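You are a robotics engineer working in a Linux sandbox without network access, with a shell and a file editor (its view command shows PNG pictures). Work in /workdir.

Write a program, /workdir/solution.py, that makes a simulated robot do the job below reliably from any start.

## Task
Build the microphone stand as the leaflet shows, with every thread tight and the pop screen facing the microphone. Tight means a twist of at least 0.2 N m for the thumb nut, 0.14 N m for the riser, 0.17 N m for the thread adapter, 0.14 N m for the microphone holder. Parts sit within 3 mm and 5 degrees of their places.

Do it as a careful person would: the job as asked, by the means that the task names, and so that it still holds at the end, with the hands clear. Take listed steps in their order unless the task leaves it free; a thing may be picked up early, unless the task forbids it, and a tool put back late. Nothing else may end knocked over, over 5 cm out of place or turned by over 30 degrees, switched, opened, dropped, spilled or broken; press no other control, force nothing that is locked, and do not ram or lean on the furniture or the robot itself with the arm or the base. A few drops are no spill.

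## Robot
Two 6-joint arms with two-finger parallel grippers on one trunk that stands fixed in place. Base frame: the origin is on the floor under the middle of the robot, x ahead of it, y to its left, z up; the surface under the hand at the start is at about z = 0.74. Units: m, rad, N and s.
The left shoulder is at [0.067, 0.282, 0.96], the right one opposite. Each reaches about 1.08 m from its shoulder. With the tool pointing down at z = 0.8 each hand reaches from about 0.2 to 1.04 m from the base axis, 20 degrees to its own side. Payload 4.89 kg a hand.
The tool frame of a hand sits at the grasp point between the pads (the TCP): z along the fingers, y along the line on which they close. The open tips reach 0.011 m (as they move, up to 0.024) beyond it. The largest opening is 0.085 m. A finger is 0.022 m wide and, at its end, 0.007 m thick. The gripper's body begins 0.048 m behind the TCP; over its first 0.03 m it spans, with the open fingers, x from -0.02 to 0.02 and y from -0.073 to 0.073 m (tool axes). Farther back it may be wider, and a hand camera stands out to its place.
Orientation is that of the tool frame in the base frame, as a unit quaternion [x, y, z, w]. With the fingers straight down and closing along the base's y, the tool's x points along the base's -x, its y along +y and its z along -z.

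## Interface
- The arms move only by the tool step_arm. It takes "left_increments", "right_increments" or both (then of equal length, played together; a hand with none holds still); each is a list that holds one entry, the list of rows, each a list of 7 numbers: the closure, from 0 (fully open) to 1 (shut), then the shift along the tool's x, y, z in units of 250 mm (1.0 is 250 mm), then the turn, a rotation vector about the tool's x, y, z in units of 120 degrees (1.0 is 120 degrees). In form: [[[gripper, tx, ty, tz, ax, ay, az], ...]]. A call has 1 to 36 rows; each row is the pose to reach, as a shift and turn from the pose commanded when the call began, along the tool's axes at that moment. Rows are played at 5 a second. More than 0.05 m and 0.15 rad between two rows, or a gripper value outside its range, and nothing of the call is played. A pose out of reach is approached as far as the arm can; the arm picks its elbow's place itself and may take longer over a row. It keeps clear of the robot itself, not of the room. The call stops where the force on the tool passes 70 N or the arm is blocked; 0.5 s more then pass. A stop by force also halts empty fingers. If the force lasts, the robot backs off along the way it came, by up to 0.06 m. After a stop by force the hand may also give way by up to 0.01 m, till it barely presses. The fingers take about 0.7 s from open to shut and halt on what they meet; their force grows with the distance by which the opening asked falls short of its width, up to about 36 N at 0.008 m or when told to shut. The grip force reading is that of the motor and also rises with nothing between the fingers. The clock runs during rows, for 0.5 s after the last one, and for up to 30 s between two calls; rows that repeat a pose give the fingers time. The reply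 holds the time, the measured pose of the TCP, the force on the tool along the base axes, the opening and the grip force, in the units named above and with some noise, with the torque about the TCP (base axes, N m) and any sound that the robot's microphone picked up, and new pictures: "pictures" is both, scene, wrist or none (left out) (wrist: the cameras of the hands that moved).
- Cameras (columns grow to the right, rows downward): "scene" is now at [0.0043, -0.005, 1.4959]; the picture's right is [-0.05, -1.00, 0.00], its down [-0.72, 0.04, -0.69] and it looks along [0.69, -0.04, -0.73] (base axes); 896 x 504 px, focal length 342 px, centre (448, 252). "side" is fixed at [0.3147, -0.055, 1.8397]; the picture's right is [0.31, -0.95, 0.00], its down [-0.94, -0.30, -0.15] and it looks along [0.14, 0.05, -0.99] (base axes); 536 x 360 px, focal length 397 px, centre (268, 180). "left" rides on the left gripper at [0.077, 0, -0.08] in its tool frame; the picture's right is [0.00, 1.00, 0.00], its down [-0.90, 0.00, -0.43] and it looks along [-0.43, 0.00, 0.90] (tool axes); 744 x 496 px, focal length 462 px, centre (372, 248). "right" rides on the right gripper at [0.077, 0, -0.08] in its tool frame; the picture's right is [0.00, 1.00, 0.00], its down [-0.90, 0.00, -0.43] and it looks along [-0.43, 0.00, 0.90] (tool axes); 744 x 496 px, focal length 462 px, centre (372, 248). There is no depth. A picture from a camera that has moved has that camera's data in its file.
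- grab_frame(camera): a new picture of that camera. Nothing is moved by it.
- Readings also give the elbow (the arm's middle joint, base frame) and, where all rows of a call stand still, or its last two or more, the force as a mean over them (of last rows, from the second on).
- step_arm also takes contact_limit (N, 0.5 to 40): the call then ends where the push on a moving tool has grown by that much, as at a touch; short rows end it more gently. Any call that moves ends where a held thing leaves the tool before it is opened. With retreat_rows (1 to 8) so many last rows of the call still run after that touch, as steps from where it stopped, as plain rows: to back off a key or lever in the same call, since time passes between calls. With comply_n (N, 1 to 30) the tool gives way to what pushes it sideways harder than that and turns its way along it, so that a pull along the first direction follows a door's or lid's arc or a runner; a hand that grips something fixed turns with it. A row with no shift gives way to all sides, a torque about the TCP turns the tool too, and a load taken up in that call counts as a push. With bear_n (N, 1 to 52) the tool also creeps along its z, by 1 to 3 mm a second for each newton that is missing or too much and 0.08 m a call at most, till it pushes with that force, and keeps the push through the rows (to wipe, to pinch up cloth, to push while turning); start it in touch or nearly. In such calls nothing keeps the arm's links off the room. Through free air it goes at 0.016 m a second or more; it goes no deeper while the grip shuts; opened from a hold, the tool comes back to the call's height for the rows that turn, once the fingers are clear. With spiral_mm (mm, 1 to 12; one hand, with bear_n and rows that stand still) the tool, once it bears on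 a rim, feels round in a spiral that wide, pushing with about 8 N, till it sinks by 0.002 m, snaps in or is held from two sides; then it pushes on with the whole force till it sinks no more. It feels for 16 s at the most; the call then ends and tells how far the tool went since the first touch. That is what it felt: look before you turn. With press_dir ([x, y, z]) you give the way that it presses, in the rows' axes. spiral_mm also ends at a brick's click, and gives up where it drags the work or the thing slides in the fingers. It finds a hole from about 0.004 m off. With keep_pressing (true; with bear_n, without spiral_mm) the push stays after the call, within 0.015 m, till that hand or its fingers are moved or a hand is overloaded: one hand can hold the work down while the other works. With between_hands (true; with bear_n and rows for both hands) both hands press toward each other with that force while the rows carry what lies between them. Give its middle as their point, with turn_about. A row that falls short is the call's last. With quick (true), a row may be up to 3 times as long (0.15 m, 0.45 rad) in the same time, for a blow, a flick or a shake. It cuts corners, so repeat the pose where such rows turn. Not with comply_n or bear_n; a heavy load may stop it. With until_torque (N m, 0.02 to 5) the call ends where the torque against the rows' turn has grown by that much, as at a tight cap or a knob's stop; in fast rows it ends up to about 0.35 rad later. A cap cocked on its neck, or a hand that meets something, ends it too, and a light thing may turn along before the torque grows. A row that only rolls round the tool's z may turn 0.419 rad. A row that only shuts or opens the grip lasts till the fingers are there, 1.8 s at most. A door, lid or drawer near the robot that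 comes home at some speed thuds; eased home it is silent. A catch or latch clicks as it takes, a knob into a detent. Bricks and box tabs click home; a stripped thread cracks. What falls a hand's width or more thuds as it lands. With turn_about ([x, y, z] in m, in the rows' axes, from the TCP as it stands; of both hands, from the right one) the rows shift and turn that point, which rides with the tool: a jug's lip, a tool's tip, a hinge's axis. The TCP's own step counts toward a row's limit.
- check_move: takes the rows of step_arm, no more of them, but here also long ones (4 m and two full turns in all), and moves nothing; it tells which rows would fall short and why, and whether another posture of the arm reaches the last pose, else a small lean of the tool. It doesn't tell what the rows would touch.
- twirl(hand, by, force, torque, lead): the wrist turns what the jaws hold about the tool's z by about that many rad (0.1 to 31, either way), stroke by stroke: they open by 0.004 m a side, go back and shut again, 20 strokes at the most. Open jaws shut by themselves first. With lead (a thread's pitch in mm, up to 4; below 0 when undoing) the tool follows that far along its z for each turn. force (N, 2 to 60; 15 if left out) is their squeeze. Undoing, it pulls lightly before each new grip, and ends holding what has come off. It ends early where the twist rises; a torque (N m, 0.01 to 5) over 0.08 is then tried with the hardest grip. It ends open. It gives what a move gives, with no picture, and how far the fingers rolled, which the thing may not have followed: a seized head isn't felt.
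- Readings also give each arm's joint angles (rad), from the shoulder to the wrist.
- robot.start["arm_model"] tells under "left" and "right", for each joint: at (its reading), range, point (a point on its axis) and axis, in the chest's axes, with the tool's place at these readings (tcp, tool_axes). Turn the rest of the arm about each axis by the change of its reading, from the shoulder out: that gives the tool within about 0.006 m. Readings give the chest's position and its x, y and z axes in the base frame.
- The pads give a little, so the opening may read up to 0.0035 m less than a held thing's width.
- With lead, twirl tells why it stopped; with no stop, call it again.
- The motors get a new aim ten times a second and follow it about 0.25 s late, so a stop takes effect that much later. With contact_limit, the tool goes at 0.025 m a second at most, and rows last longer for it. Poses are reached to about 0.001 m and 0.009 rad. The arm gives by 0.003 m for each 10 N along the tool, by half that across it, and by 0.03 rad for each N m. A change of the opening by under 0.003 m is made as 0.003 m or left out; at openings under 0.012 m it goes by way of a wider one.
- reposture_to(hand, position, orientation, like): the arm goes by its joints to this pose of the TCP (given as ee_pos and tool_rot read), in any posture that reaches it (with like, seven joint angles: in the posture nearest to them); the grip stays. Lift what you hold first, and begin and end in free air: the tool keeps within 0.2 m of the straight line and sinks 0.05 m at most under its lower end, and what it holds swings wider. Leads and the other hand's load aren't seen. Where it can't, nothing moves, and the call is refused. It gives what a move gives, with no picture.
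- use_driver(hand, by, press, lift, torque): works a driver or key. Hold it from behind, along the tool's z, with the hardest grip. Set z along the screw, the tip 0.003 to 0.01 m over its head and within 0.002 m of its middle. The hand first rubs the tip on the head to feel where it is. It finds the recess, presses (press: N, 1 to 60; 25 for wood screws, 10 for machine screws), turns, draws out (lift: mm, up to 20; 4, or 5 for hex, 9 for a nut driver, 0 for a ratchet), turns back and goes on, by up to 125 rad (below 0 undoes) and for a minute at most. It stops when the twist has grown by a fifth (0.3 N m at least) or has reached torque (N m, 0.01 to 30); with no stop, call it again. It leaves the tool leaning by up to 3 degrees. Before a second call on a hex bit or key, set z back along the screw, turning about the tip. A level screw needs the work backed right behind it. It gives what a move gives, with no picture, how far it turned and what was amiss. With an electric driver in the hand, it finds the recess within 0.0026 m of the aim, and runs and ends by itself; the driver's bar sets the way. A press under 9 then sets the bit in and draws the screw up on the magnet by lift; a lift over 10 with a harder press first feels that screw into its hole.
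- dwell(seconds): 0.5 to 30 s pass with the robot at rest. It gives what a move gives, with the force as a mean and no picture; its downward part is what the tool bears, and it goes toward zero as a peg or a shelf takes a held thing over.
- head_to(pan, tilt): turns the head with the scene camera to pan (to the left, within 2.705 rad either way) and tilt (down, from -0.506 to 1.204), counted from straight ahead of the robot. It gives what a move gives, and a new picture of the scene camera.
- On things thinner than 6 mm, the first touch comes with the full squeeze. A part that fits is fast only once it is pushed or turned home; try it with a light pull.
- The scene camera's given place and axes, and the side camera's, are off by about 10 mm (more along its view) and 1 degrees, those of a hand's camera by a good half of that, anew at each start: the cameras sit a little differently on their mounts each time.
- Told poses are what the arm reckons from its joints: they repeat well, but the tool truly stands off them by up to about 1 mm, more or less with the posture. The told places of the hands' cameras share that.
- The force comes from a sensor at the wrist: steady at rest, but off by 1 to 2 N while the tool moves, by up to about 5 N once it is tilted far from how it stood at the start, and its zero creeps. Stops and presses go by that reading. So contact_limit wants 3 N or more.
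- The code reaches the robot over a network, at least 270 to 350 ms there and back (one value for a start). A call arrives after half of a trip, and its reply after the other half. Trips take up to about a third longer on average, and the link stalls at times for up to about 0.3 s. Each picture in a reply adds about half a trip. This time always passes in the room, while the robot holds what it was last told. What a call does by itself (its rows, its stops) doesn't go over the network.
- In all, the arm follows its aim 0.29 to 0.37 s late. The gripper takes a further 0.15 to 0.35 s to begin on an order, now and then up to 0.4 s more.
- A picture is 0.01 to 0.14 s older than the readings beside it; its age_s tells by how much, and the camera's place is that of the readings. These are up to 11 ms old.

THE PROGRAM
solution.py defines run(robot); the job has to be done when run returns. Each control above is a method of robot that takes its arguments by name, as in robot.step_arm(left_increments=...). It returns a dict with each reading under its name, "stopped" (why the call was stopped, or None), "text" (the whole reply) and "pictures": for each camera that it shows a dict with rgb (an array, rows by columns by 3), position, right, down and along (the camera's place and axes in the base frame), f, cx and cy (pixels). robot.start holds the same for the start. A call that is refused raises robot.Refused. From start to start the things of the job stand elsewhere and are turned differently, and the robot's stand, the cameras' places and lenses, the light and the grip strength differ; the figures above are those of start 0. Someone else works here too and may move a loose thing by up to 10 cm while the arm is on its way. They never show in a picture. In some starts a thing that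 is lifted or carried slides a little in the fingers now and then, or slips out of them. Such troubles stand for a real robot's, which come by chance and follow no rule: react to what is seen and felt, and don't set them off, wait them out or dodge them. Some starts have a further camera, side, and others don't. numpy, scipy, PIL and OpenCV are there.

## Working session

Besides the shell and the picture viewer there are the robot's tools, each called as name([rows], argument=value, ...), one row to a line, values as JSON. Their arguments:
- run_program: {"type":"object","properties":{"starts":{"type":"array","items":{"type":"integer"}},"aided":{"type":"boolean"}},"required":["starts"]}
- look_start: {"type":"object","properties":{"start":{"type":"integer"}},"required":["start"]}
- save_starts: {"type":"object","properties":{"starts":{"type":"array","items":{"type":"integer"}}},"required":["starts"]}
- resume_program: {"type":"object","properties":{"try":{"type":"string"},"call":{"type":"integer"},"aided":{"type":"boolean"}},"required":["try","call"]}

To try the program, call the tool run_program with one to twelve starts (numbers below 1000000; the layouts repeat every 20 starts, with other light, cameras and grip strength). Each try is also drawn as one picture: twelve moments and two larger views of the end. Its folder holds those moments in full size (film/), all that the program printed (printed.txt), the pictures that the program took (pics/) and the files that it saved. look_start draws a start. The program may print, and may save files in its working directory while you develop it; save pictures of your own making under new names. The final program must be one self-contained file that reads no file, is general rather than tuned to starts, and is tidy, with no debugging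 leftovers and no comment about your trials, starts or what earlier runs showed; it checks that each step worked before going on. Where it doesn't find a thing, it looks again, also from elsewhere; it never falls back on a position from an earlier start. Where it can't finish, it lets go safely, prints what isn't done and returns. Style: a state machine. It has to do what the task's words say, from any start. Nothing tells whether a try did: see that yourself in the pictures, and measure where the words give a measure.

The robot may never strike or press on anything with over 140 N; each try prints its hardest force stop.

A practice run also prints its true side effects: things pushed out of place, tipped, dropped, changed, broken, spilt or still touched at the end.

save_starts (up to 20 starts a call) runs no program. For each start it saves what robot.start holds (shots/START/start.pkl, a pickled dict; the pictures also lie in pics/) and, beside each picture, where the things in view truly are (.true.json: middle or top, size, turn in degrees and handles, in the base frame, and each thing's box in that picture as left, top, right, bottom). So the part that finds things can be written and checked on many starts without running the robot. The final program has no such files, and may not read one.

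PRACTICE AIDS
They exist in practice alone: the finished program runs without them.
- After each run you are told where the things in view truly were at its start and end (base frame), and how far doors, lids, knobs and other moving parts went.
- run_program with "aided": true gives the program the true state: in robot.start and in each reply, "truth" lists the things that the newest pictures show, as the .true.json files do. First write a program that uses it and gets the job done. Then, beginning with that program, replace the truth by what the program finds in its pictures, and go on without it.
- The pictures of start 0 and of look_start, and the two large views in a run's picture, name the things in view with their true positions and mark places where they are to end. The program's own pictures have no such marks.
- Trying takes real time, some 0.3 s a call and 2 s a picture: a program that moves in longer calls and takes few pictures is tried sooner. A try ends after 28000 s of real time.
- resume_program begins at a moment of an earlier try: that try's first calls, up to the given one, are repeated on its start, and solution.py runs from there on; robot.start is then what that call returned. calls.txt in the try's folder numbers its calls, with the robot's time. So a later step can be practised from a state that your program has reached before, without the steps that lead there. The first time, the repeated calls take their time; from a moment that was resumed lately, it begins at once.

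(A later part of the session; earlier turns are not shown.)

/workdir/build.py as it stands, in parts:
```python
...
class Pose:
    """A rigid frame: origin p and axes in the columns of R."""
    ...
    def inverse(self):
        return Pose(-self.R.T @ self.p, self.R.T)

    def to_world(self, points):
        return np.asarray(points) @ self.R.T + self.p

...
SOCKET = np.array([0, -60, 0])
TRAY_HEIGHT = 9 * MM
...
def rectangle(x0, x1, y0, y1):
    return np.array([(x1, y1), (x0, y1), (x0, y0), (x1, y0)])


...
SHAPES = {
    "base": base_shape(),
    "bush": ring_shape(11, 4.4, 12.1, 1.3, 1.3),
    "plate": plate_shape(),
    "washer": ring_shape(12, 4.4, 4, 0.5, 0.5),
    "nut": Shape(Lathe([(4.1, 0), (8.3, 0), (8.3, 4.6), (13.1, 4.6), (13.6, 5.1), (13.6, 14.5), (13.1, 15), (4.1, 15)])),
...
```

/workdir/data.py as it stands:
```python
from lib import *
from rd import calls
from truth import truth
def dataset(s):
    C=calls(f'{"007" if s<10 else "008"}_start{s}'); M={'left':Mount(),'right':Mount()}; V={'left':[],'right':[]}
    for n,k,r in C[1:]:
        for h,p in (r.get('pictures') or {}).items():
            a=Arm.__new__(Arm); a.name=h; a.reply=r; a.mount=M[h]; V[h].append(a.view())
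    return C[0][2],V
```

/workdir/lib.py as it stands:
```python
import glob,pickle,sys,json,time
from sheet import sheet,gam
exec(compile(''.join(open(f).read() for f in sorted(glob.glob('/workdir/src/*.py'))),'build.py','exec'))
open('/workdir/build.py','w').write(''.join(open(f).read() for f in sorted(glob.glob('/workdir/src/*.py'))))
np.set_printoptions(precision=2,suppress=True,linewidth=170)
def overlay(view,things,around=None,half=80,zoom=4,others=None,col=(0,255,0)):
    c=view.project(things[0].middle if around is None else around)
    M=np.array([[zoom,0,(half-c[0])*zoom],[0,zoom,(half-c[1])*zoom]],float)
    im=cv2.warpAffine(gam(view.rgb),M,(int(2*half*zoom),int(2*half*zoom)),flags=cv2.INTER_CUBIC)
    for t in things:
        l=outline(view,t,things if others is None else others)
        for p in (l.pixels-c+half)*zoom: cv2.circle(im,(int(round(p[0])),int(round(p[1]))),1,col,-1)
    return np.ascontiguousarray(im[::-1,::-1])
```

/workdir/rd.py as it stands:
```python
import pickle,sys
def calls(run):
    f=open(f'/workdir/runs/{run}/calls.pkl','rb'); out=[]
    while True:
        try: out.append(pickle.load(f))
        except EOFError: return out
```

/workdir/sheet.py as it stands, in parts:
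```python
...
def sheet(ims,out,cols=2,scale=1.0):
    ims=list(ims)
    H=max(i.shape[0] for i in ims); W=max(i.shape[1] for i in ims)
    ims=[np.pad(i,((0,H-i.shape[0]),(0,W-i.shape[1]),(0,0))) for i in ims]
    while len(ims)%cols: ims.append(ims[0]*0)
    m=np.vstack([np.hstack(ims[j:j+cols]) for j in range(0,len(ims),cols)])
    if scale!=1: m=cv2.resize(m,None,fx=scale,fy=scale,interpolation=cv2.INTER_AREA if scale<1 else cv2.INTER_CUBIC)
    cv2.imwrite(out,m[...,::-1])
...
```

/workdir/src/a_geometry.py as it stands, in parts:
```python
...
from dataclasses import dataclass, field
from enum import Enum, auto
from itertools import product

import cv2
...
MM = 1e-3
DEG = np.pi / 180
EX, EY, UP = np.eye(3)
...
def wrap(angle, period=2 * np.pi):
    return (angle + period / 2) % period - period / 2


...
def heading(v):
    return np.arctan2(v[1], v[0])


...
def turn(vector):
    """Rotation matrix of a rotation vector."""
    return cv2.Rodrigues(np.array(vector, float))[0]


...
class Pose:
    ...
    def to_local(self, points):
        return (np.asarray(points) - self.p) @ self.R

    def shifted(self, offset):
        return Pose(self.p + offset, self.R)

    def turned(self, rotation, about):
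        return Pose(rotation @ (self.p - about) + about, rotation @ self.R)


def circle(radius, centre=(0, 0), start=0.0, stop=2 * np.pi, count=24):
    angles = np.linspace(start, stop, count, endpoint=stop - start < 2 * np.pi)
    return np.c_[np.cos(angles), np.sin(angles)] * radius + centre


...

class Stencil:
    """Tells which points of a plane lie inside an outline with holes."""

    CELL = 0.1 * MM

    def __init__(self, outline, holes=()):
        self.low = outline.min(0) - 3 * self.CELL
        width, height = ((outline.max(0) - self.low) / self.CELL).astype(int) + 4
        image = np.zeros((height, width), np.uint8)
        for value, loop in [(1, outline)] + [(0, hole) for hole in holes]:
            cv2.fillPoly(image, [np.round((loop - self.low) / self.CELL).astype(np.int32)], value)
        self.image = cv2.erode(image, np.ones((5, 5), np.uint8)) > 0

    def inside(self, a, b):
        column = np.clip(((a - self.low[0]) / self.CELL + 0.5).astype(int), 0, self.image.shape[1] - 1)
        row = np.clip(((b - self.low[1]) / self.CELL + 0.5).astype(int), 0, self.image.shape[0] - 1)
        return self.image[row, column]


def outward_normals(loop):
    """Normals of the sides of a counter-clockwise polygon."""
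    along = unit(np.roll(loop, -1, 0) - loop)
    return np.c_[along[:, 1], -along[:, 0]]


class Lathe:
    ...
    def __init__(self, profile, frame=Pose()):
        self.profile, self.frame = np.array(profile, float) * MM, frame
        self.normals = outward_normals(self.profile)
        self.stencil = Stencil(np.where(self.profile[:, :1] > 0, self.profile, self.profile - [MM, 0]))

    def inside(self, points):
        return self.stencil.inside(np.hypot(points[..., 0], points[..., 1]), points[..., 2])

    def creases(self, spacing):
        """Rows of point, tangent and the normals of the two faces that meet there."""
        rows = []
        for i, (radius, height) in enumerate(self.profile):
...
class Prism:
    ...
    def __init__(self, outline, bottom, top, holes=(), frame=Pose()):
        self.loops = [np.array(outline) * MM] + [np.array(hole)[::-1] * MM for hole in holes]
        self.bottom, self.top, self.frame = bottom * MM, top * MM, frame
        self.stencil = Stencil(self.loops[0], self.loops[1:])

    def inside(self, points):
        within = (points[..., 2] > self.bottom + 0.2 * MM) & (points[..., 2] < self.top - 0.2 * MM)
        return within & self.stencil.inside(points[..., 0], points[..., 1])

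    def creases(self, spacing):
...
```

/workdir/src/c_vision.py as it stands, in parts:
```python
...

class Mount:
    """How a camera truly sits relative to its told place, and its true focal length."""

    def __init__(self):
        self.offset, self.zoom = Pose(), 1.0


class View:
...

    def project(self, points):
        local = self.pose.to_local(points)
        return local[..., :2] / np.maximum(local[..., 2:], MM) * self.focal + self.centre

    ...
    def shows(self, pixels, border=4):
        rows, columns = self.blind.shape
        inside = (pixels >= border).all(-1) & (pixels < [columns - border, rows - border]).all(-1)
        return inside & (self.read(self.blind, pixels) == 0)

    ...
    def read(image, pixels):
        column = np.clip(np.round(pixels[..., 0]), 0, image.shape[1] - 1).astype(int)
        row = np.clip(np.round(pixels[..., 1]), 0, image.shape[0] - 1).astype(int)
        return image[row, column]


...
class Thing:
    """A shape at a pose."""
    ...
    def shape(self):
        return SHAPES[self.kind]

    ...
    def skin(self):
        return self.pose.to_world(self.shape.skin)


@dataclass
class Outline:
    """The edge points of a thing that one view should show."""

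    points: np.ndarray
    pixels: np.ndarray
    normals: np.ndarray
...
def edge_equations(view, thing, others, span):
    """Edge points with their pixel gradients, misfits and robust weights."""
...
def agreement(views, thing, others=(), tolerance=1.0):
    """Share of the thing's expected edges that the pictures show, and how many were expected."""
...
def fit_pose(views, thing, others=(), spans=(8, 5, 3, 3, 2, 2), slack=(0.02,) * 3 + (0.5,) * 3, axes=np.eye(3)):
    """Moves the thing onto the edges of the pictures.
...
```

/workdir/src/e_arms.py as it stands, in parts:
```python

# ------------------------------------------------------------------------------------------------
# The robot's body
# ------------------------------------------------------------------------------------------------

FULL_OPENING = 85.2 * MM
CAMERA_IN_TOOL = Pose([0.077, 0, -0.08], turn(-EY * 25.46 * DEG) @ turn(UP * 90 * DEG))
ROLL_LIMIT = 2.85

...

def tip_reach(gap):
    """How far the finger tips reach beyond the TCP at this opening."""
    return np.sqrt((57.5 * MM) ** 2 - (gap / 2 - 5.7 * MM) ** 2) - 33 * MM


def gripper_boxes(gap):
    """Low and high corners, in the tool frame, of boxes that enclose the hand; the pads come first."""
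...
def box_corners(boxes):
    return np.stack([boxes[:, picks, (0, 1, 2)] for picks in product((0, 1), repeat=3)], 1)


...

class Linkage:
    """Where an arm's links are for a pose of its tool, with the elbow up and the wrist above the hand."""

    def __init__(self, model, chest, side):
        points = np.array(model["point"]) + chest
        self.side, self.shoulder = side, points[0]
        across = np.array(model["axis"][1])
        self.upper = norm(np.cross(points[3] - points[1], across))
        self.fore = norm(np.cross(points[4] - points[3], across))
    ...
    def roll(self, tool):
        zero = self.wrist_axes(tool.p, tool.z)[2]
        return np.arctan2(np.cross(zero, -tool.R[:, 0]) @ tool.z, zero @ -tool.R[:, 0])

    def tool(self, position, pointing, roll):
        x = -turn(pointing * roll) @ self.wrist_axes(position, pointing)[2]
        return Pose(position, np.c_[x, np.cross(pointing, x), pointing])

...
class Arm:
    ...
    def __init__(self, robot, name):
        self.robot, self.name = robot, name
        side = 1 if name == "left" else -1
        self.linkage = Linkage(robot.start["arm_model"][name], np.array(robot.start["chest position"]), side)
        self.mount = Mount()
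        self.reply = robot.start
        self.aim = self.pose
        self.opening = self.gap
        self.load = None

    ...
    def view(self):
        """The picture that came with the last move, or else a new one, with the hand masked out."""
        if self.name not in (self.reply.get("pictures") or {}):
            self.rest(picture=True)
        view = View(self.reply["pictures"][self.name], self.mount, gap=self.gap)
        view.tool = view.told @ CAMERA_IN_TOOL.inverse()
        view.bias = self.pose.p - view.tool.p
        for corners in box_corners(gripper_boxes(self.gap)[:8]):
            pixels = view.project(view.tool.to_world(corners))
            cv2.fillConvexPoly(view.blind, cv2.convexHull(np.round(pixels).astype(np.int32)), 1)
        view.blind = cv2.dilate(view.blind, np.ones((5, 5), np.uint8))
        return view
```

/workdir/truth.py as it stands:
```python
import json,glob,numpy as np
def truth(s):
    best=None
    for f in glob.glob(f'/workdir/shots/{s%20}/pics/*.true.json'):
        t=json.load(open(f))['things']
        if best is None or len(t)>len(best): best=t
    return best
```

View /workdir/v/a.png

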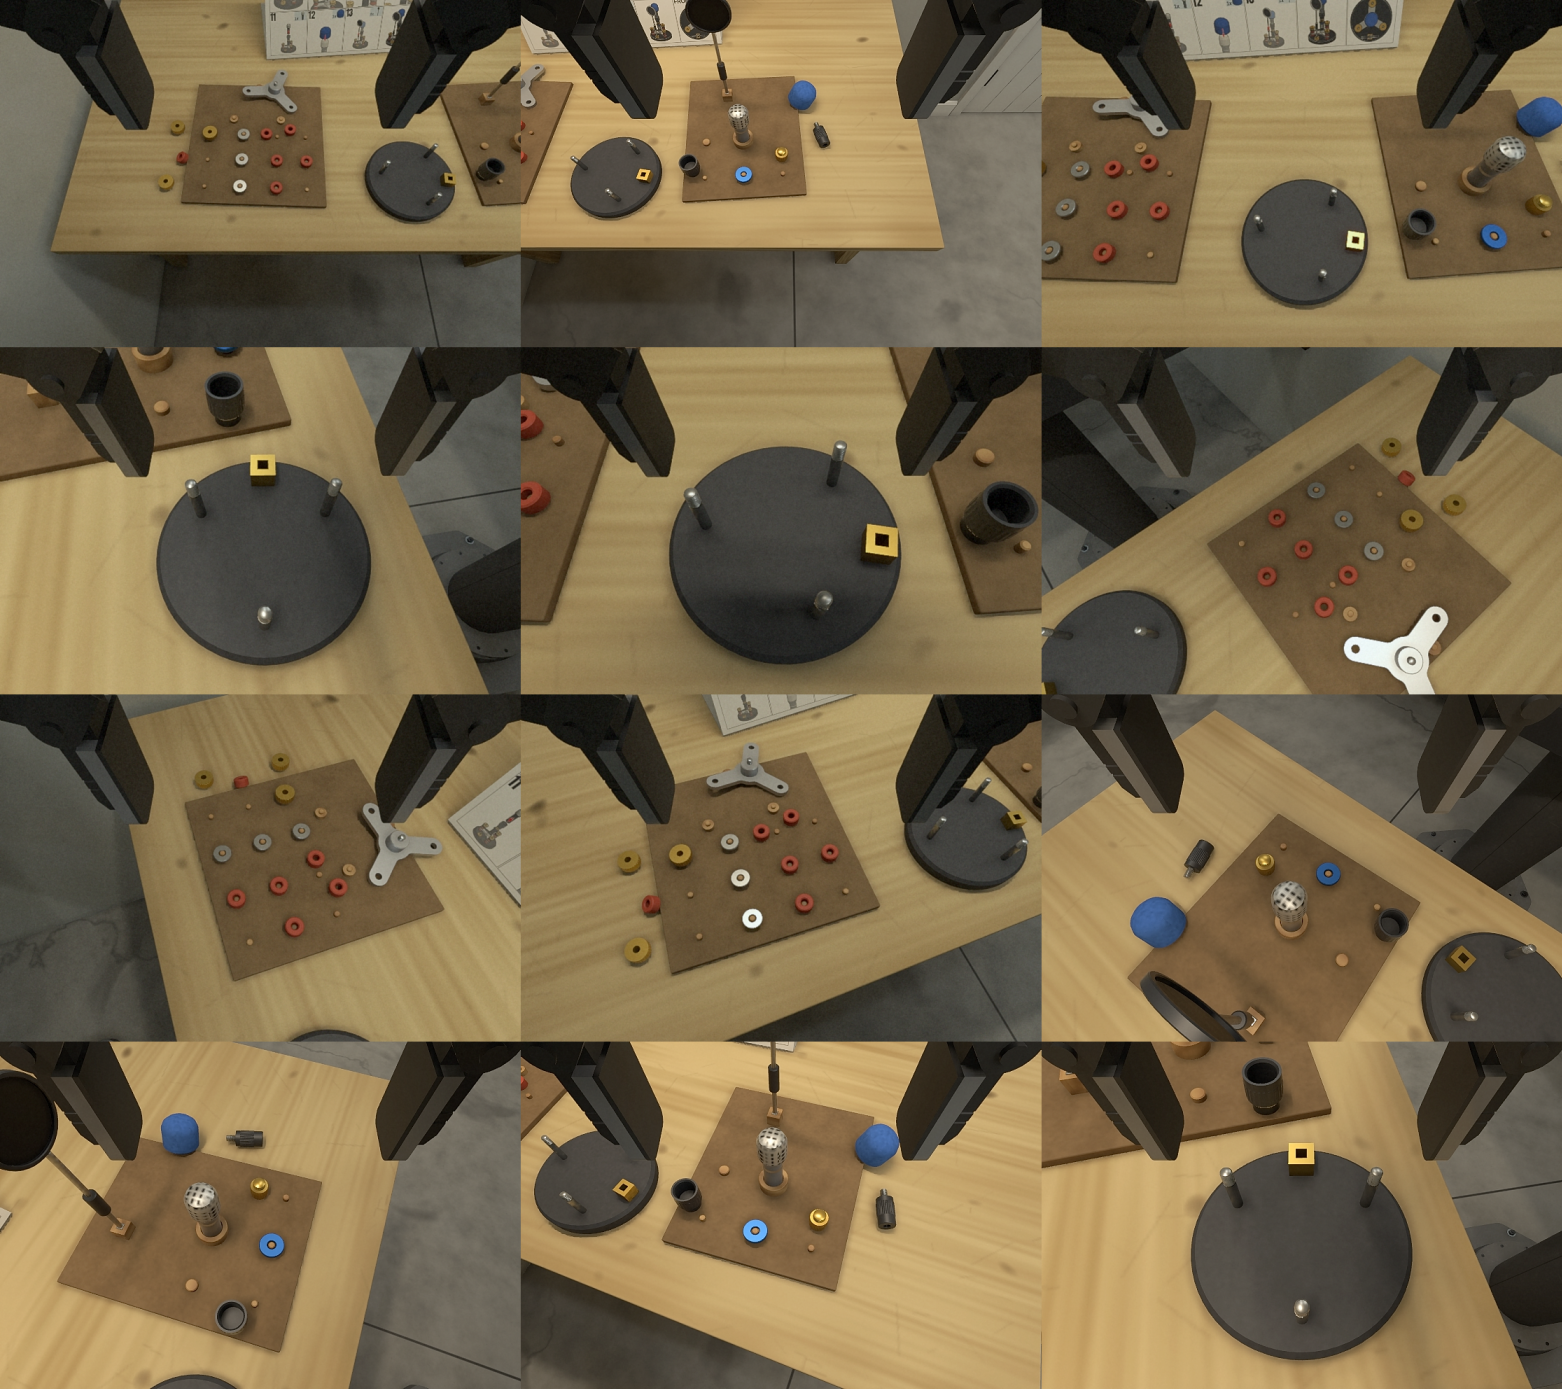

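View /workdir/v/b.png

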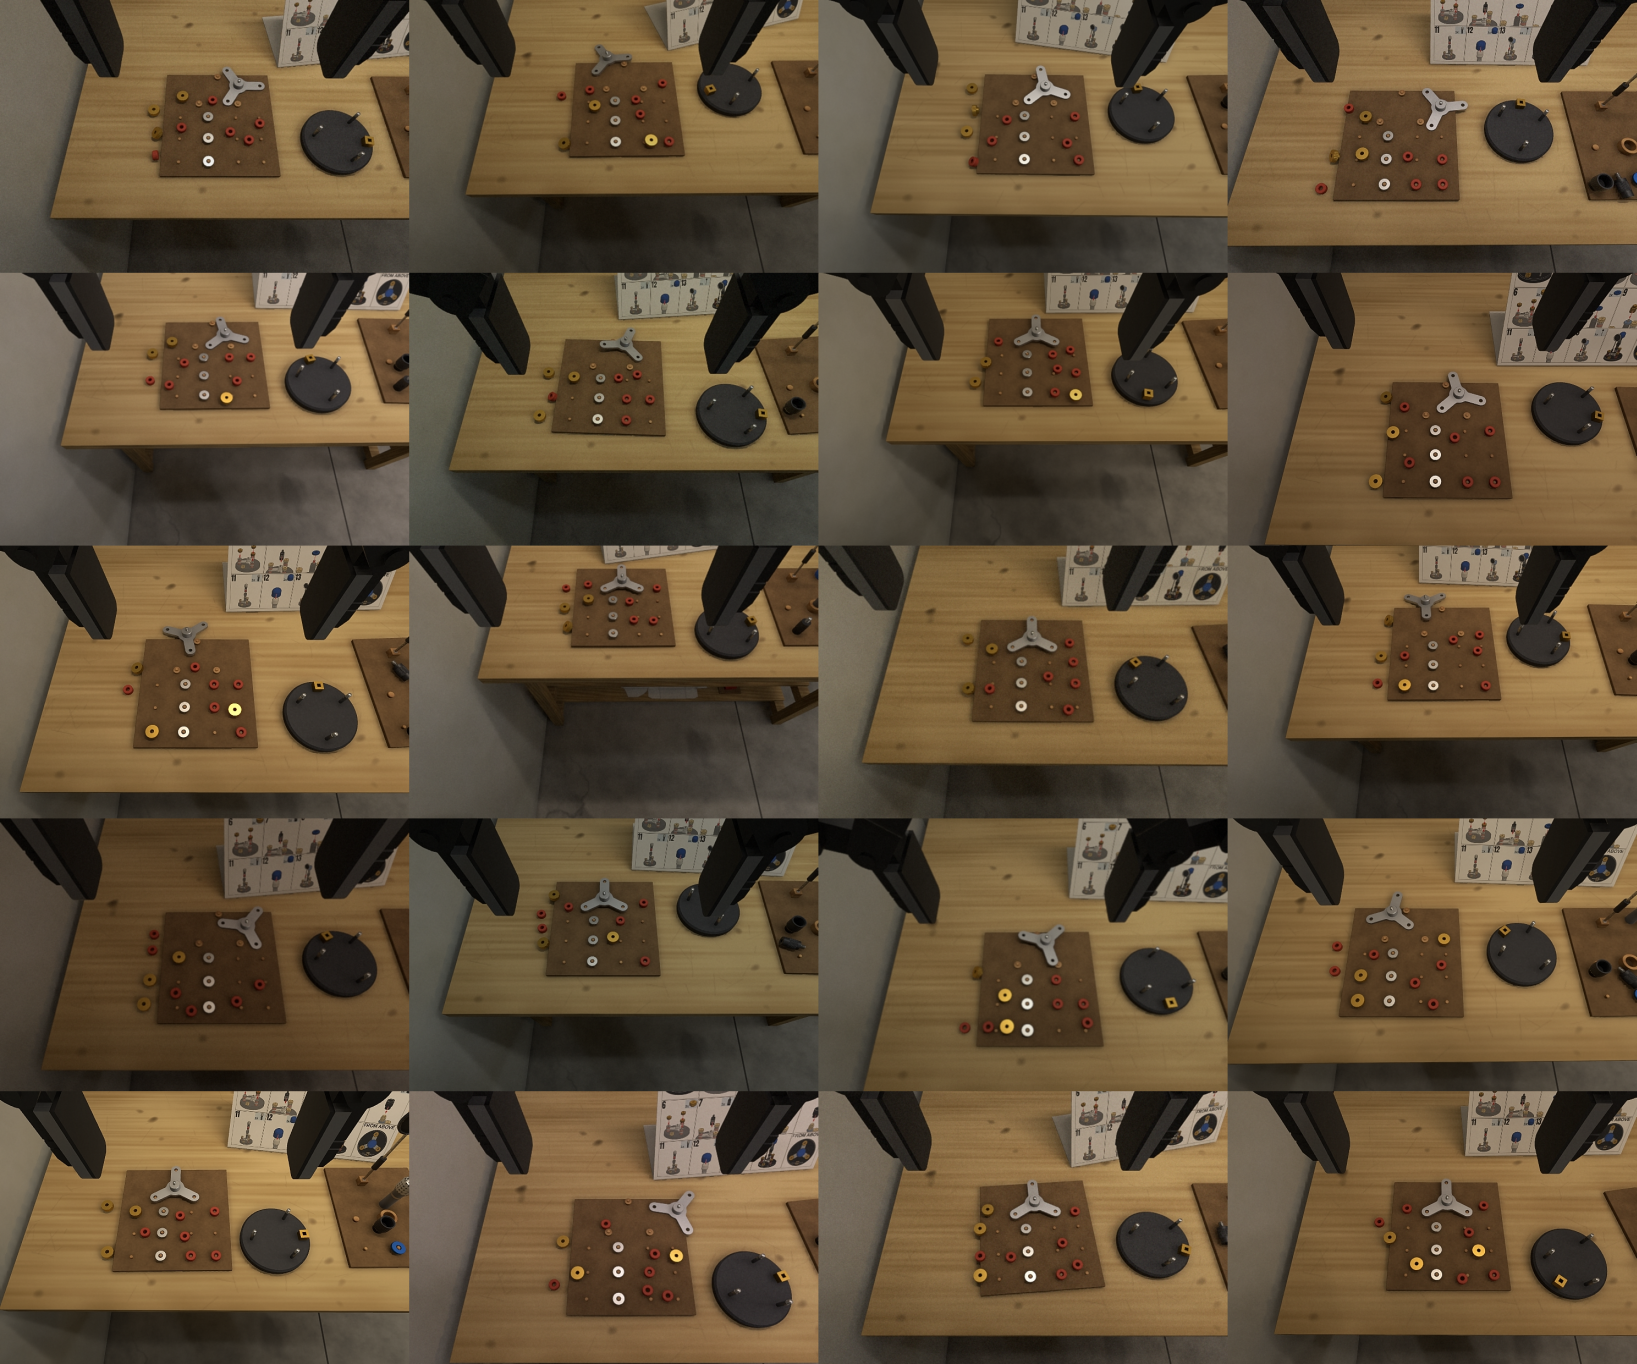

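```bash
cd /workdir && python3 - <<'E'
s=open('src/c_vision.py').read()
a=s.index('class Mount:'); b=s.index('    def project(self, points):')
s=s[:a]+'''def chroma(rgb):
    """The logarithms of red over green and of blue over green."""
    logs = np.log(rgb + 6.0)
    return logs[..., ::2] - logs[..., 1:2]


class Camera:
    """How a hand camera truly sits and sees, relative to what it tells."""

    def __init__(self):
        self.offset, self.zoom = Pose(), 1.0
        self.wood = None
        self.calibrated = False

    def balance(self, rgb):
        """Notes how the camera shows the bench's wood, from a picture that is mostly bench."""
        pixels = cv2.blur(rgb, (5, 5))[::4, ::4].reshape(-1, 3).astype(np.float32)
        tints = chroma(pixels)
        warm = tints[:, 0] - tints[:, 1] > 0.5
        self.wood = np.median(tints[warm & (pixels[:, 1] >= np.median(pixels[warm, 1]))], 0)


class View:
    """One picture of a hand camera, with the hand itself masked out."""

    def __init__(self, picture, camera, hand, gap):
        axes = np.array([picture["right"], picture["down"], picture["along"]]).T
        self.told = Pose(picture["position"], Rotation.from_matrix(axes).as_matrix())
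        self.tool = self.told @ CAMERA_IN_TOOL.inverse()
        self.bias = hand.p - self.tool.p
        self.camera, self.gap = camera, gap
        self.told_focal = picture["f"]
        self.centre = np.array([picture["cx"], picture["cy"]]) - 0.5
        self.rgb = picture["rgb"]
        self.smooth = cv2.GaussianBlur(np.sqrt(self.rgb.astype(np.float32)) * 16, (0, 0), 0.7)
        self.mask_hand()

    def mask_hand(self):
        self.blind = np.zeros(self.rgb.shape[:2], np.uint8)
        for corners in box_corners(gripper_boxes(self.gap)[:8]):
            pixels = self.project(self.tool.to_world(corners))
            cv2.fillConvexPoly(self.blind, cv2.convexHull(np.round(pixels).astype(np.int32)), 1)
        margin = 5 if self.camera.calibrated else 71
        self.blind = cv2.dilate(self.blind, np.ones((margin, margin), np.uint8))

    @property
    def pose(self):
        return self.told @ self.camera.offset

    @property
    def focal(self):
        return self.told_focal * self.camera.zoom

'''+s[b:]
open('src/c_vision.py','w').write(s)
s=open('src/e_arms.py').read()
a=s.index('        view = View(self.reply["pictures"]')
s=s[:a]+'        return View(self.reply["pictures"][self.name], self.camera, self.pose, self.gap)\n'
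s=s.replace('self.mount = Mount()','self.camera = Camera()')
open('src/e_arms.py','w').write(s)
s=open('data.py').read().replace('Mount()','Camera()').replace('a.mount=','a.camera=')
open('data.py','w').write(s)
E
python3 - <<'E'
from data import *
ims=[]
for s in (5,12,17,9):
    st,V=dataset(s)
    for h,i in (('left',7),('right',6)):
        c=V[h][0].camera; c.balance(V[h][0].rgb); v=V[h][i]; print(s,h,c.wood)
        t=chroma(cv2.GaussianBlur(v.rgb.astype('f'),(0,0),1.0))-c.wood
        im=np.clip(np.stack([128+t[...,0]*180,128+0*t[...,0],128+t[...,1]*180],-1),0,255).astype('u1')
        ims+=[im[::-1,::-1][40:460,80:660]]
sheet(ims,'v/a.png',3,.9)
E
```

```text
5 left [ 0.17 -0.47]
5 right [ 0.21 -0.48]
12 left [ 0.28 -0.49]
12 right [ 0.28 -0.46]
17 left [ 0.25 -0.4 ]
17 right [ 0.24 -0.46]
9 left [ 0.23 -0.45]
9 right [ 0.19 -0.38]
```

View /workdir/v/a.png

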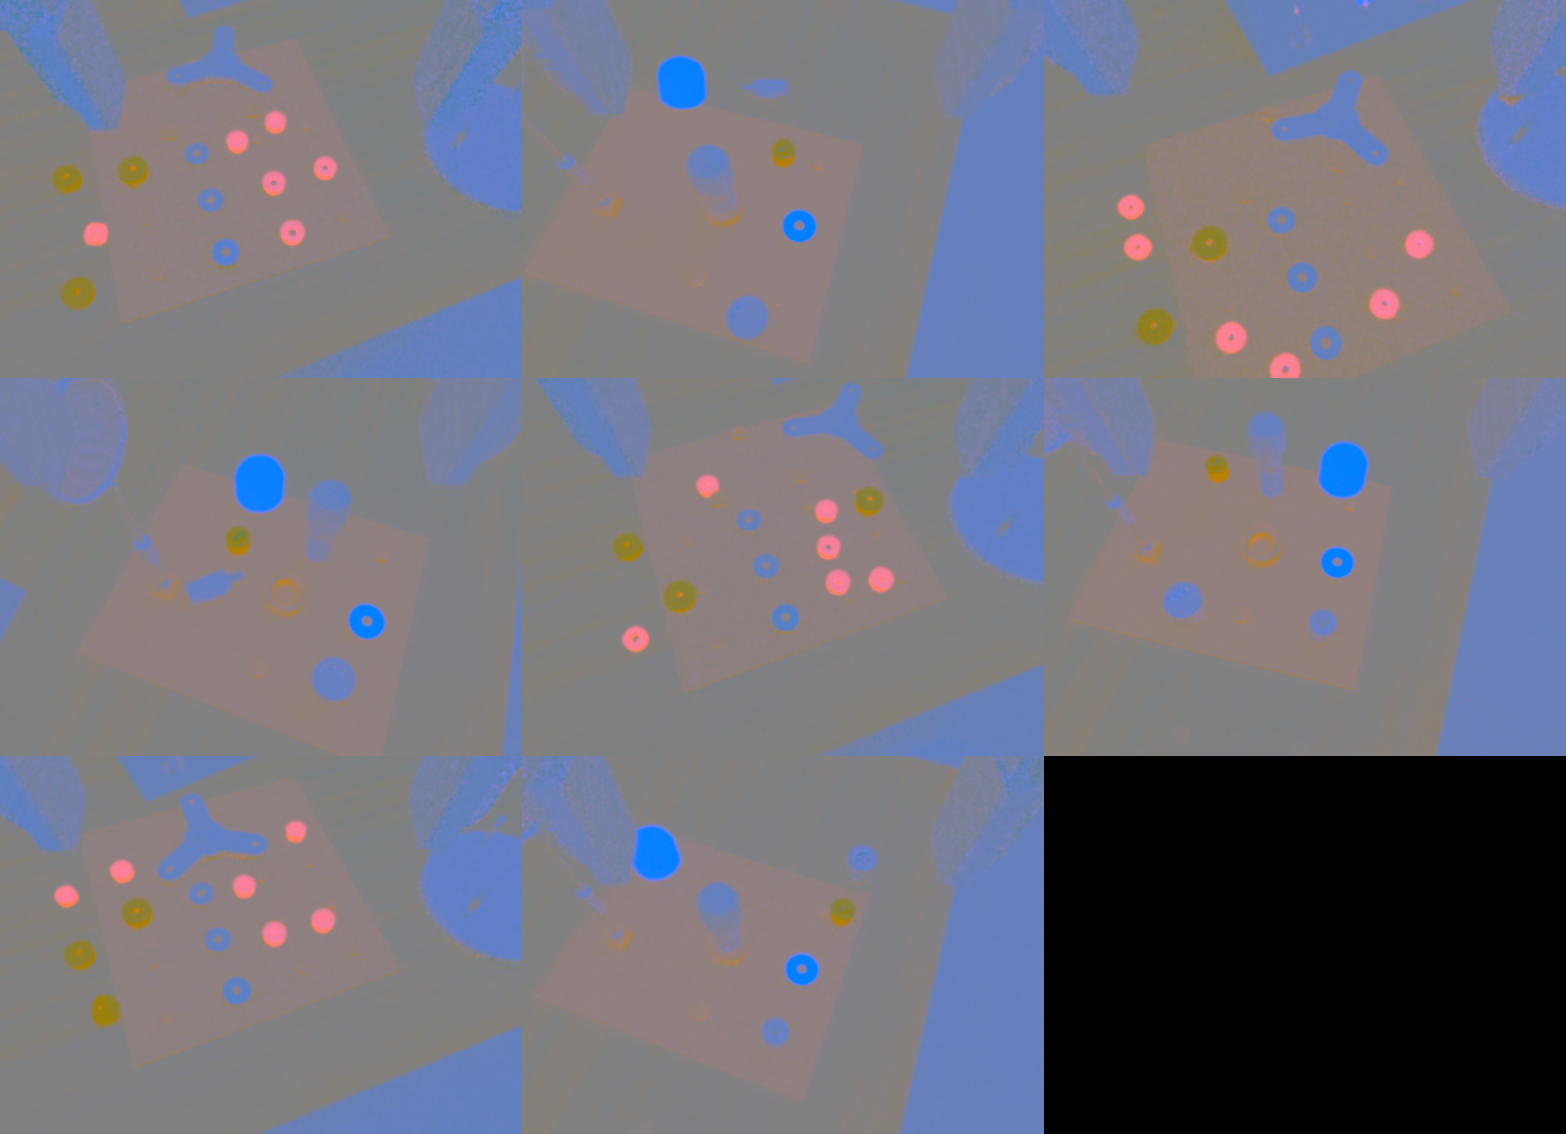

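```bash
cd /workdir && python3 - <<'E'
# move the gripper's geometry ahead of the vision code
s=open('src/e_arms.py').read()
a=s.index('FULL_OPENING = 85.2'); b=s.index('class Linkage:')
body=s[a:b]
trouble=body[body.index('ROLL_LIMIT'):body.index('def tip_reach')]
grip=body.replace(trouble,'\n\n')
open('src/b_tool.py','w').write('''

# ------------------------------------------------------------------------------------------------
# The gripper's outline
# ------------------------------------------------------------------------------------------------

'''+grip.rstrip()+'\n')
s=s[:a]+trouble+s[b:]
s=s.replace("# The robot's body","# The arms")
open('src/e_arms.py','w').write(s)

s=open('src/a_geometry.py').read()
s=s.replace('''from enum import Enum, auto
''','''from enum import Enum, auto
from functools import cached_property
''')
s=s.replace('''class Stencil:''','''def fill(image, pixels, convex=False):
    corners = np.round(np.clip(pixels, -4000, 4000) * 8).astype(np.int32)
    cv2.fillPoly(image, [cv2.convexHull(corners) if convex else corners], 1, shift=3)


class Stencil:''')
s=s.replace('''        self.stencil = Stencil(np.where(self.profile[:, :1] > 0, self.profile, self.profile - [MM, 0]))
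''','''        self.stencil = Stencil(np.where(self.profile[:, :1] > 0, self.profile, self.profile - [MM, 0]))
        self.rings = np.array([np.c_[circle(radius), np.full(24, height)] for radius, height in self.profile])

    def paint(self, image, project):
        rings = project(self.frame.to_world(self.rings))
        for i in np.flatnonzero(self.normals[:, 0] > 0.1):
            fill(image, np.concatenate([rings[i], rings[(i + 1) % len(rings)]]), convex=True)
''')
s=s.replace('''        self.stencil = Stencil(self.loops[0], self.loops[1:])
''','''        self.stencil = Stencil(self.loops[0], self.loops[1:])

    def paint(self, image, project):
        for height in np.linspace(self.bottom, self.top, 3):
            fill(image, project(self.frame.to_world(np.c_[self.loops[0], np.full(len(self.loops[0]), height)])))
''')
open('src/a_geometry.py','w').write(s)

s=open('src/c_vision.py').read()
s=s.replace('''            pixels = self.project(self.tool.to_world(corners))
            cv2.fillConvexPoly(self.blind, cv2.convexHull(np.round(pixels).astype(np.int32)), 1)
''','''            fill(self.blind, self.project(self.tool.to_world(corners)), convex=True)
''')
s=s.replace('''    def project(self, points):''','''    @cached_property
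    def tones(self):
        """For each pixel, how much it looks like each material, from 0 to 1."""
        tint = chroma(cv2.GaussianBlur(self.rgb.astype(np.float32), (0, 0), 0.9)) - self.camera.wood
        red, blue = tint[..., 0], tint[..., 1]
        tones = {"red": ramp(red, 0.28, 0.48), "brass": ramp(-blue, 0.15, 0.28), "blue": ramp(blue - red, 0.9, 1.2)}
        tones["grey"] = ramp(blue - red, 0.08, 0.22) - tones["blue"]
        tones["any"] = np.max(list(tones.values()), 0)
        tones["tray"] = ramp(red, 0.02, 0.08) * (1 - tones["any"])
        return tones

    def project(self, points):''')
s=s.replace('''def chroma(rgb):''','''def ramp(value, low, high):
    return np.clip((value - low) / (high - low), 0, 1)


def chroma(rgb):''')
s=s.replace('''        return self.pose.to_world(self.shape.skin)
''','''        return self.pose.to_world(self.shape.skin)

    def silhouette(self, view, corner=(0, 0), size=None):
        """The pixels that the thing covers, in the whole picture or in a square window of it."""
        image = np.zeros((size, size) if size else view.blind.shape, np.uint8)
        for solid in self.shape.solids:
            solid.paint(image, lambda points: view.project(self.pose.to_world(points)) - corner)
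        return image
''')
open('src/c_vision.py','w').write(s)
E
cat > src/d_finding.py <<'E'


# ------------------------------------------------------------------------------------------------
# Finding the bench, the base, the trays and the leaflet
# ------------------------------------------------------------------------------------------------

LEVEL = (1e-4, 1e-4)


def grid(centre, half_x, half_y, step):
    x, y = np.meshgrid(*[np.arange(-(half // step), half // step + 1) * step for half in (half_x, half_y)], indexing="ij")
    return centre + np.stack([x, y, np.zeros_like(x)], -1)


def tone_at(views, tone, points):
    """The mean tone at the points over the views that show them, and the number of those views."""
    total, count = 0.0, 0
    for view in views:
        pixels = view.project(points)
        shown = view.shows(pixels)
        total, count = total + view.read(view.tones[tone], pixels) * shown, count + shown
    return total / np.maximum(count, 1), count


def sweep(views, tone, rim, outward, centre, half, yaws, step):
    """The level pose at which the tone is best found inside the rim points and not outside them."""
    best, best_score = None, -np.inf
    for fine in (False, True):
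        centres = grid(centre, *half, step).reshape(-1, 3)
        for yaw in yaws:
            rotation = turn(UP * yaw)
            (inside, first), (outside, second) = [
                tone_at(views, tone, centres[:, None] + (rim + outward * side * step) @ rotation.T) for side in (-1, 1)]
            scores = ((inside - outside) * (first * second > 0)).mean(1)
            if scores.max() > best_score:
                best, best_score = Pose(centres[scores.argmax()], rotation), scores.max()
        if not fine:
            spread = np.linspace(-1, 1, 7) * (yaws[1] - yaws[0]) if len(yaws) > 1 else np.zeros(1)
            centre, half, yaws = best.p, (1.5 * step, 1.5 * step), heading(best.R[:, 0]) + spread
            step, best_score = step / 3, -np.inf
    return best, best_score


def rim_of(loop, count):
    """Points along the sides of a polygon, and their outward normals."""
    shares = (np.arange(count) + 0.5) / count
    points = loop[:, None] + (np.roll(loop, -1, 0) - loop)[:, None] * shares[:, None]
    return [np.pad(a, ((0, 0), (0, 1))) for a in (points.reshape(-1, 2), np.repeat(outward_normals(loop), count, 0))]


def find_base(views, centre, half):
    """The base by its disc, turned to its brass socket; None where no such disc shows."""
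    rim, outward = rim_of(circle(78 * MM), 1)
    pose, score = sweep(views, "any", rim + UP * 16 * MM, outward, centre, half, [0.0], 12 * MM)
    if score < 0.45:
        return None
    yaws = np.arange(0, 360, 2) * DEG
    socket = np.pad(circle(7, SOCKET[:2], count=12), ((0, 0), (0, 1))) * MM + UP * 34 * MM
    points = np.array([pose.p + socket @ turn(UP * yaw).T for yaw in yaws])
    scores = (tone_at(views, "brass", points)[0] - tone_at(views, "grey", points)[0]).mean(1)
    return Thing("base", Pose(pose.p, turn(UP * yaws[scores.argmax()])))


def find_tray(views, kind, centre, half):
    rim, outward = rim_of(SHAPES[kind].solids[0].loops[0], 8)
    pose, score = sweep(views, "tray", rim + UP * TRAY_HEIGHT, outward, centre, half, np.arange(-36, 37, 6) * DEG, 15 * MM)
    if score < 0.4:
        return None
    return fit_pose(views, Thing(kind, pose), slack=(0.01, 0.01, 0.0005, *LEVEL, 0.05))


def find_leaflet(views, centre, half):
    board = SHAPES["leaflet"].solids[0].frame
    rim, outward = rim_of(rectangle(0, 0.16, -0.21, 0.21), 10)
    lower = outward[:, 0] < 0.5
    pose, score = sweep(views, "any", board.to_world(rim[lower]), outward[lower] @ board.R.T, centre, half,
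                        np.arange(-36, 37, 6) * DEG, 15 * MM)
    if score < 0.25:
        return None
    return fit_pose(views, Thing("leaflet", pose), spans=(5, 3, 3), slack=(0.003, 0.003, 0.0005, *LEVEL, 0.02))


def bench_limits(views, centre):
    """The lowest and highest x and y of the bench top around a point of it."""
    points = grid(centre, 0.6, 0.9, 5 * MM)
    other, count = tone_at(views, "any", points)
    wood, seen = (other < 0.5) & (count > 0), count > 0
    limits = []
    for axis in (0, 1):
        across = np.abs(points[..., 1 - axis] - centre[1 - axis]) < (0.5, 0.12)[axis]
        share = (wood & across).sum(1 - axis) / np.maximum((seen & across).sum(1 - axis), 1)
        places = points[..., axis].mean(1 - axis)[share > 0.3]
        limits.append((places.min(), places.max()))
    return np.array(limits).T


def calibrate(views, base):
    """Finds how the camera sits, from pictures of the base with the hand turned in different ways."""
    camera = views[0].camera
    seen = [find_base([view], base.pose.p, (0.06, 0.06)) for view in views]
    if None in seen:
        return False
    rows = np.concatenate([np.c_[np.eye(2), -view.tool.R[:2, :2]] for view in views])
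    solved = np.linalg.lstsq(rows, np.concatenate([each.pose.p[:2] for each in seen]), rcond=None)[0]
    camera.offset = camera.offset.shifted(CAMERA_IN_TOOL.R.T @ [*solved[2:], 0])
    base.pose = find_base(views, np.array([*solved[:2], base.pose.p[2]]), (0.02, 0.02)).pose

    stiffness = np.diag(3 / np.array([0.02, 0.02, 0.002, *LEVEL, 0.2] + [0.015] * 3 + [0.03] * 3 + [0.002]) ** 2)
    moved = np.zeros(13)
    for number, span in enumerate((16, 12, 8, 6, 4, 3, 3, 3, 3, 3, 3)):
        normal, right = stiffness.copy(), -stiffness @ moved
        for view in views:
            view.mask_hand()
            sets = [edge_equations(view, base, (), span)]
            if number >= 6:
                view.blind[:] = 0
                sets.append(edge_equations(view, Thing("pads", view.tool), (), (10, 7, 4, 3, 3)[number - 6]))
            for share, (points, gradient, offset, weight) in zip((1, 0), sets):
                local, slope = view.pose.to_local(points), gradient @ view.pose.R
                rows = np.c_[share * gradient, share * np.cross(points - base.middle, gradient),
                             -slope, -np.cross(local, slope), -slope[:, 2] * local[:, 2]]
                normal += rows.T @ (rows * weight[:, None])
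                right += rows.T @ (offset * weight)
        step = np.linalg.solve(normal, right)
        moved += step
        base.pose = base.pose.turned(turn(step[3:6]), base.middle).shifted(step[:3])
        camera.offset = camera.offset @ Pose(step[6:9], turn(step[9:12]))
        camera.zoom *= 1 + step[12]
        camera.calibrated = number >= 3
    for view in views:
        view.mask_hand()
    return agreement(views, base)[0] > 0.5
E
cat > t_cal.py <<'E'
from data import *
def setup(s,verbose=True):
    st,V=dataset(s); t0=time.time()
    for h in V: V[h][0].camera.balance(V[h][0].rgb)
    over=[V['left'][0],V['right'][0]]; c=np.array([.62,0,.74])
    base=find_base(over,c,(.3,.3)); b0=base.pose.p.copy(); T=truth(s); tb=[t for t in T if 'base' in t['name']][0]
    out=[]
    for h in V:
        ok=calibrate(V[h][1:5],base); cam=V[h][0].camera
        for v in V[h]: v.mask_hand()
        pv=V[h][3]; bl=pv.blind.copy(); pv.blind[:]=0; pa=agreement([pv],Thing('pads',pv.tool))[0]; pv.blind=bl
        out.append(f"{h[0]} {ok} d{(base.pose.p-[*tb['centre'][:2],.74])*1e3} {wrap(heading(base.pose.R[:,0])/DEG-tb['yaw'],360):.1f} ag {agreement(V[h][1:5],base)[0]:.2f} pads {pa:.2f} m{cam.offset.p*1e3} {cam.zoom:.3f}")
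    t1=time.time(); bp=base.pose.p
    high=[v for h in V for v in V[h][:2]]
    trays=[find_tray(over,k,bp+[0,.26*sg,0],(.2,.15)) for k,sg in(('washer tray',1),('collar tray',-1))]
    leaf=find_leaflet(high,bp+[.25,0,0],(.2,.25)); lim=bench_limits(over,bp)
    if verbose: print(s,(b0-bp)[:2]*1e3,' | '.join(out),'\n   ',[(np.round((t.pose.p-bp)[:2],3).tolist(),round(heading(t.pose.R[:,0])/DEG,1)) if t else None for t in trays+[leaf]],lim.ravel(),f'{t1-t0:.1f} {time.time()-t1:.1f}')
    return V,base,trays,leaf,lim
if __name__=='__main__':
    np.set_printoptions(precision=2,legacy='1.25')
    for s in map(int,sys.argv[1:]):
        V,base,trays,leaf,lim=setup(s)
        pickle.dump(([(V[h][0].camera.offset.p,V[h][0].camera.offset.R,V[h][0].camera.zoom,V[h][0].camera.wood) for h in V],[(t.kind,t.pose.p,t.pose.R) for t in [base,*trays,leaf] if t],lim),open(f'cal/{s}.pkl','wb'))
E
mkdir -p cal; export OMP_NUM_THREADS=1 OPENBLAS_NUM_THREADS=1; (python3 t_cal.py 0 1 2 3 4 5 6 7 8 9 > a.txt 2>&1 & python3 t_cal.py 10 11 12 13 14 15 16 17 18 19 > b.txt 2>&1; wait); cat a.txt b.txt
```

```text
0 [-3.   -4.64] l True d[-0.48 -0.56  0.13] 0.5 ag 0.92 pads 0.94 m[ 8.06 -1.68  6.22] 0.999 | r True d[-0.   -0.36  0.64] 0.5 ag 0.92 pads 0.94 m[ 2.38 -3.4  -1.37] 0.999 
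    [([0.051, 0.265], 0.1), ([0.05, -0.245], -0.3), ([0.241, -0.106], 7.7)] [ 0.39 -0.62  1.04  0.57] 0.8 0.7
Traceback (most recent call last):
  File "/workdir/t_cal.py", line 22, in <module>
    V,base,trays,leaf,lim=setup(s)
                          ~~~~~^^^
  File "/workdir/t_cal.py", line 6, in setup
    base=find_base(over,c,(.3,.3)); b0=base.pose.p.copy(); T=truth(s); tb=[t for t in T if 'base' in t['name']][0]
                                       ^^^^^^^^^
AttributeError: 'NoneType' object has no attribute 'pose'
10 [3.   2.62] l True d[-0.29 -0.65 -0.02] -0.5 ag 0.88 pads 0.87 m[-8.59 -6.03  9.59] 0.997 | r True d[-0.    0.38  0.5 ] -0.5 ag 0.90 pads 0.94 m[ 1.27 -2.14  1.41] 0.999 
    [([0.053, 0.264], 0.1), ([0.046, -0.264], 4.2), ([0.243, -0.03], 1.7)] [ 0.39 -0.62  1.06  0.57] 0.7 0.7
Traceback (most recent call last):
  File "/workdir/t_cal.py", line 22, in <module>
    V,base,trays,leaf,lim=setup(s)
                          ~~~~~^^^
  File "/workdir/t_cal.py", line 6, in setup
    base=find_base(over,c,(.3,.3)); b0=base.pose.p.copy(); T=truth(s); tb=[t for t in T if 'base' in t['name']][0]
                                       ^^^^^^^^^
AttributeError: 'NoneType' object has no attribute 'pose'
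```

```bash
cd /workdir && python3 - <<'E'
s=open('src/d_finding.py').read()
s=s.replace('''            scores = ((inside - outside) * (first * second > 0)).mean(1)
''','''            shown = first * second > 0
            scores = ((inside - outside) * shown).mean(1) / np.sqrt(np.maximum(shown.mean(1), 0.3))
''')
open('src/d_finding.py','w').write(s)
s=open('t_cal.py').read()
s=s.replace("base=find_base(over,c,(.3,.3));","base=find_base(over,c,(.3,.3))\n    if base is None: print('no base in overview'); base=find_base([V['left'][1]],c,(.3,.3))\n   ")
open('t_cal.py','w').write(s)
E
cat > both.sh <<'E'
#!/bin/bash
export OMP_NUM_THREADS=1 OPENBLAS_NUM_THREADS=1
python3 "$@" 0 1 2 3 4 5 6 7 8 9 > a.txt 2>&1 & python3 "$@" 10 11 12 13 14 15 16 17 18 19 > b.txt 2>&1; wait; cat a.txt b.txt
E
chmod +x both.sh; ./both.sh t_cal.py
```

```text
0 [-3.   -4.64] l True d[-0.48 -0.56  0.13] 0.5 ag 0.92 pads 0.94 m[ 8.06 -1.68  6.22] 0.999 | r True d[-0.   -0.36  0.64] 0.5 ag 0.92 pads 0.94 m[ 2.39 -3.4  -1.38] 0.999 
    [([0.051, 0.265], 0.1), ([0.05, -0.245], -0.3), ([0.241, -0.106], 7.7)] [ 0.39 -0.62  1.04  0.57] 0.7 0.7
1 [-1.12  1.59] l True d[ 0.07 -0.74  0.21] -0.3 ag 0.90 pads 0.93 m[-2.51 -4.47  0.22] 0.998 | r True d[1.12 0.41 0.29] -0.1 ag 0.90 pads 0.93 m[-0.17 -2.23 -4.84] 0.998 
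    [([-0.047, 0.262], 0.0), ([-0.044, -0.246], 0.2), ([0.196, -0.064], 17.9)] [ 0.44 -0.62  1.06  0.57] 0.8 0.7
2 [1.79 4.66] l True d[1.13 0.24 0.41] -0.2 ag 0.92 pads 0.94 m[ 1.08  0.44 -7.54] 0.999 | r True d[-0.79  0.34  0.59] -0.1 ag 0.93 pads 0.95 m[ 3.37 -3.65  7.87] 0.999 
    [([-0.02, 0.259], -0.1), ([-0.013, -0.261], 2.0), ([0.199, 0.104], -9.4)] [ 0.39 -0.62  1.04  0.57] 0.7 0.7
3 [ 2.38 -0.32] l True d[-0.35 -0.13  0.42] -0.2 ag 0.94 pads 0.94 m[3.22 0.99 6.12] 0.999 | r True d[-0.38  0.32  0.16] -0.2 ag 0.93 pads 0.94 m[ 3.78 -2.77 -4.63] 0.999 
    [([-0.026, 0.273], 0.1), ([-0.025, -0.237], -0.0), ([0.199, -0.006], -0.3)] [ 0.34 -0.52  1.06  0.67] 0.7 0.7
no base in overview
4 [2.65 2.54] l True d[-1.55  0.15  0.19] -0.6 ag 0.85 pads 0.91 m[ 0.82 -5.23 -4.68] 0.998 | r True d[0.35 0.46 0.39] -0.2 ag 0.89 pads 0.90 m[3.04 5.11 0.07] 0.998 
    [([0.066, 0.254], -0.2), ([0.077, -0.266], -1.9), ([0.252, -0.085], -1.9)] [ 0.49 -0.62  1.06  0.57] 0.7 0.7
5 [-8.25 -0.79] l True d[ 0.24 -0.85  0.34] 0.5 ag 0.92 pads 0.92 m[ 1.09  5.56 -6.41] 0.999 | r True d[-0.75  0.79  1.2 ] 0.5 ag 0.94 pads 0.93 m[-1.02  3.82 -0.13] 1.000 
    [([0.088, 0.277], -2.2), ([0.093, -0.224], 3.8), ([0.314, 0.047], 4.1)] [ 0.44 -0.57  1.07  0.62] 0.7 0.6
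6 [ 2.75 -2.88] l True d[-0.43  0.09 -0.55] -0.1 ag 0.91 pads 0.93 m[ 4.11  1.46 -6.95] 0.999 | r True d[0.25 0.88 0.57] -0.1 ag 0.87 pads 0.89 m[ 0.37 -2.18  3.28] 0.998 
    [([0.057, 0.263], 0.1), ([0.055, -0.262], 3.3), ([0.218, 0.016], -0.2)] [ 0.49 -0.62  1.04  0.57] 0.7 0.6
7 [-3.18  1.63] l True d[-0.82 -0.63 -0.39] -0.0 ag 0.94 pads 0.95 m[ 5.92 -4.78 -3.61] 1.000 | r False d[-0.82 -0.63 -0.39] -0.0 ag 0.17 pads 0.00 m[0. 0. 0.] 1.000 
    [([-0.057, 0.28], -0.1), ([-0.072, -0.241], -2.0), ([0.137, -0.063], 0.7)] [ 0.3  -0.62  1.06  0.57] 0.4 0.6
8 [-4.58  2.53] l True d[0.34 0.51 0.48] 0.1 ag 0.92 pads 0.92 m[ 2.08  4.14 -0.16] 0.999 | r True d[ 0.58 -0.53  1.02] 0.2 ag 0.93 pads 0.93 m[0.83 3.44 5.02] 1.000 
    [([0.065, 0.271], -0.1), ([0.071, -0.239], 2.5), ([0.297, -0.017], 1.3)] [ 0.35 -0.58  1.05  0.62] 0.7 0.6
no base in overview
9 [-5.32  3.59] l True d[-0.77 -0.47  0.07] -0.3 ag 0.90 pads 0.90 m[-3.86 -0.78  7.13] 0.998 | r True d[ 0.32 -0.59 -0.21] -0.5 ag 0.87 pads 0.89 m[-0.06  6.47 -2.94] 0.998 
    [([0.094, 0.262], 0.1), ([0.095, -0.249], 0.1), ([0.295, 0.103], 10.6)] [ 0.54 -0.62  1.07  0.57] 0.7 0.6
10 [3.   2.62] l True d[-0.29 -0.65 -0.02] -0.5 ag 0.88 pads 0.87 m[-8.59 -6.03  9.59] 0.997 | r True d[-0.    0.38  0.5 ] -0.5 ag 0.90 pads 0.94 m[ 1.27 -2.14  1.41] 0.999 
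    [([0.053, 0.264], 0.1), ([0.046, -0.264], 4.2), ([0.243, -0.03], 1.7)] [ 0.39 -0.62  1.06  0.57] 0.8 0.7
11 [1.74 0.78] l True d[-0.24 -0.34  0.5 ] 0.2 ag 0.93 pads 0.95 m[-0.63 -4.44 -8.08] 0.998 | r True d[-0.74 -0.78 -0.06] 0.1 ag 0.89 pads 0.90 m[-1.06  1.12  1.2 ] 0.998 
    [([-0.029, 0.243], -0.1), ([-0.023, -0.267], -2.1), ([0.191, 0.097], -3.9)] [ 0.44 -0.62  1.05  0.57] 0.8 0.7
no base in overview
Traceback (most recent call last):
  File "/workdir/t_cal.py", line 24, in <module>
    V,base,trays,leaf,lim=setup(s)
                          ~~~~~^^^
  File "/workdir/t_cal.py", line 11, in setup
    ok=calibrate(V[h][1:5],base); cam=V[h][0].camera
  File "build.py", line 765, in calibrate
    base.pose = find_base(views, np.array([*solved[:2], base.pose.p[2]]), (0.02, 0.02)).pose
                ^^^^^^^^^^^^^^^^^^^^^^^^^^^^^^^^^^^^^^^^^^^^^^^^^^^^^^^^^^^^^^^^^^^^^^^^^^^^
AttributeError: 'NoneType' object has no attribute 'pose'
```

```bash
cd /workdir && python3 - <<'E'
from data import *
ims=[]
for s,h,idx in ((12,'left',(0,1,2,3,4)),(7,'right',(1,2,3,4)),(4,'left',(0,)),(9,'left',(0,)),(9,'right',(0,))):
    st,V=dataset(s); V[h][0].camera.balance(V[h][0].rgb)
    for i in idx:
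        v=V[h][i]; t=v.tones
        im=np.stack([t['any'],t['tray'],t['grey']*.5+v.blind*.5],-1)*255
        ims.append(im.astype('u1')[::-1,::-1])
sheet(ims,'v/a.png',4,.52)
E
```

```text
(no output)
```

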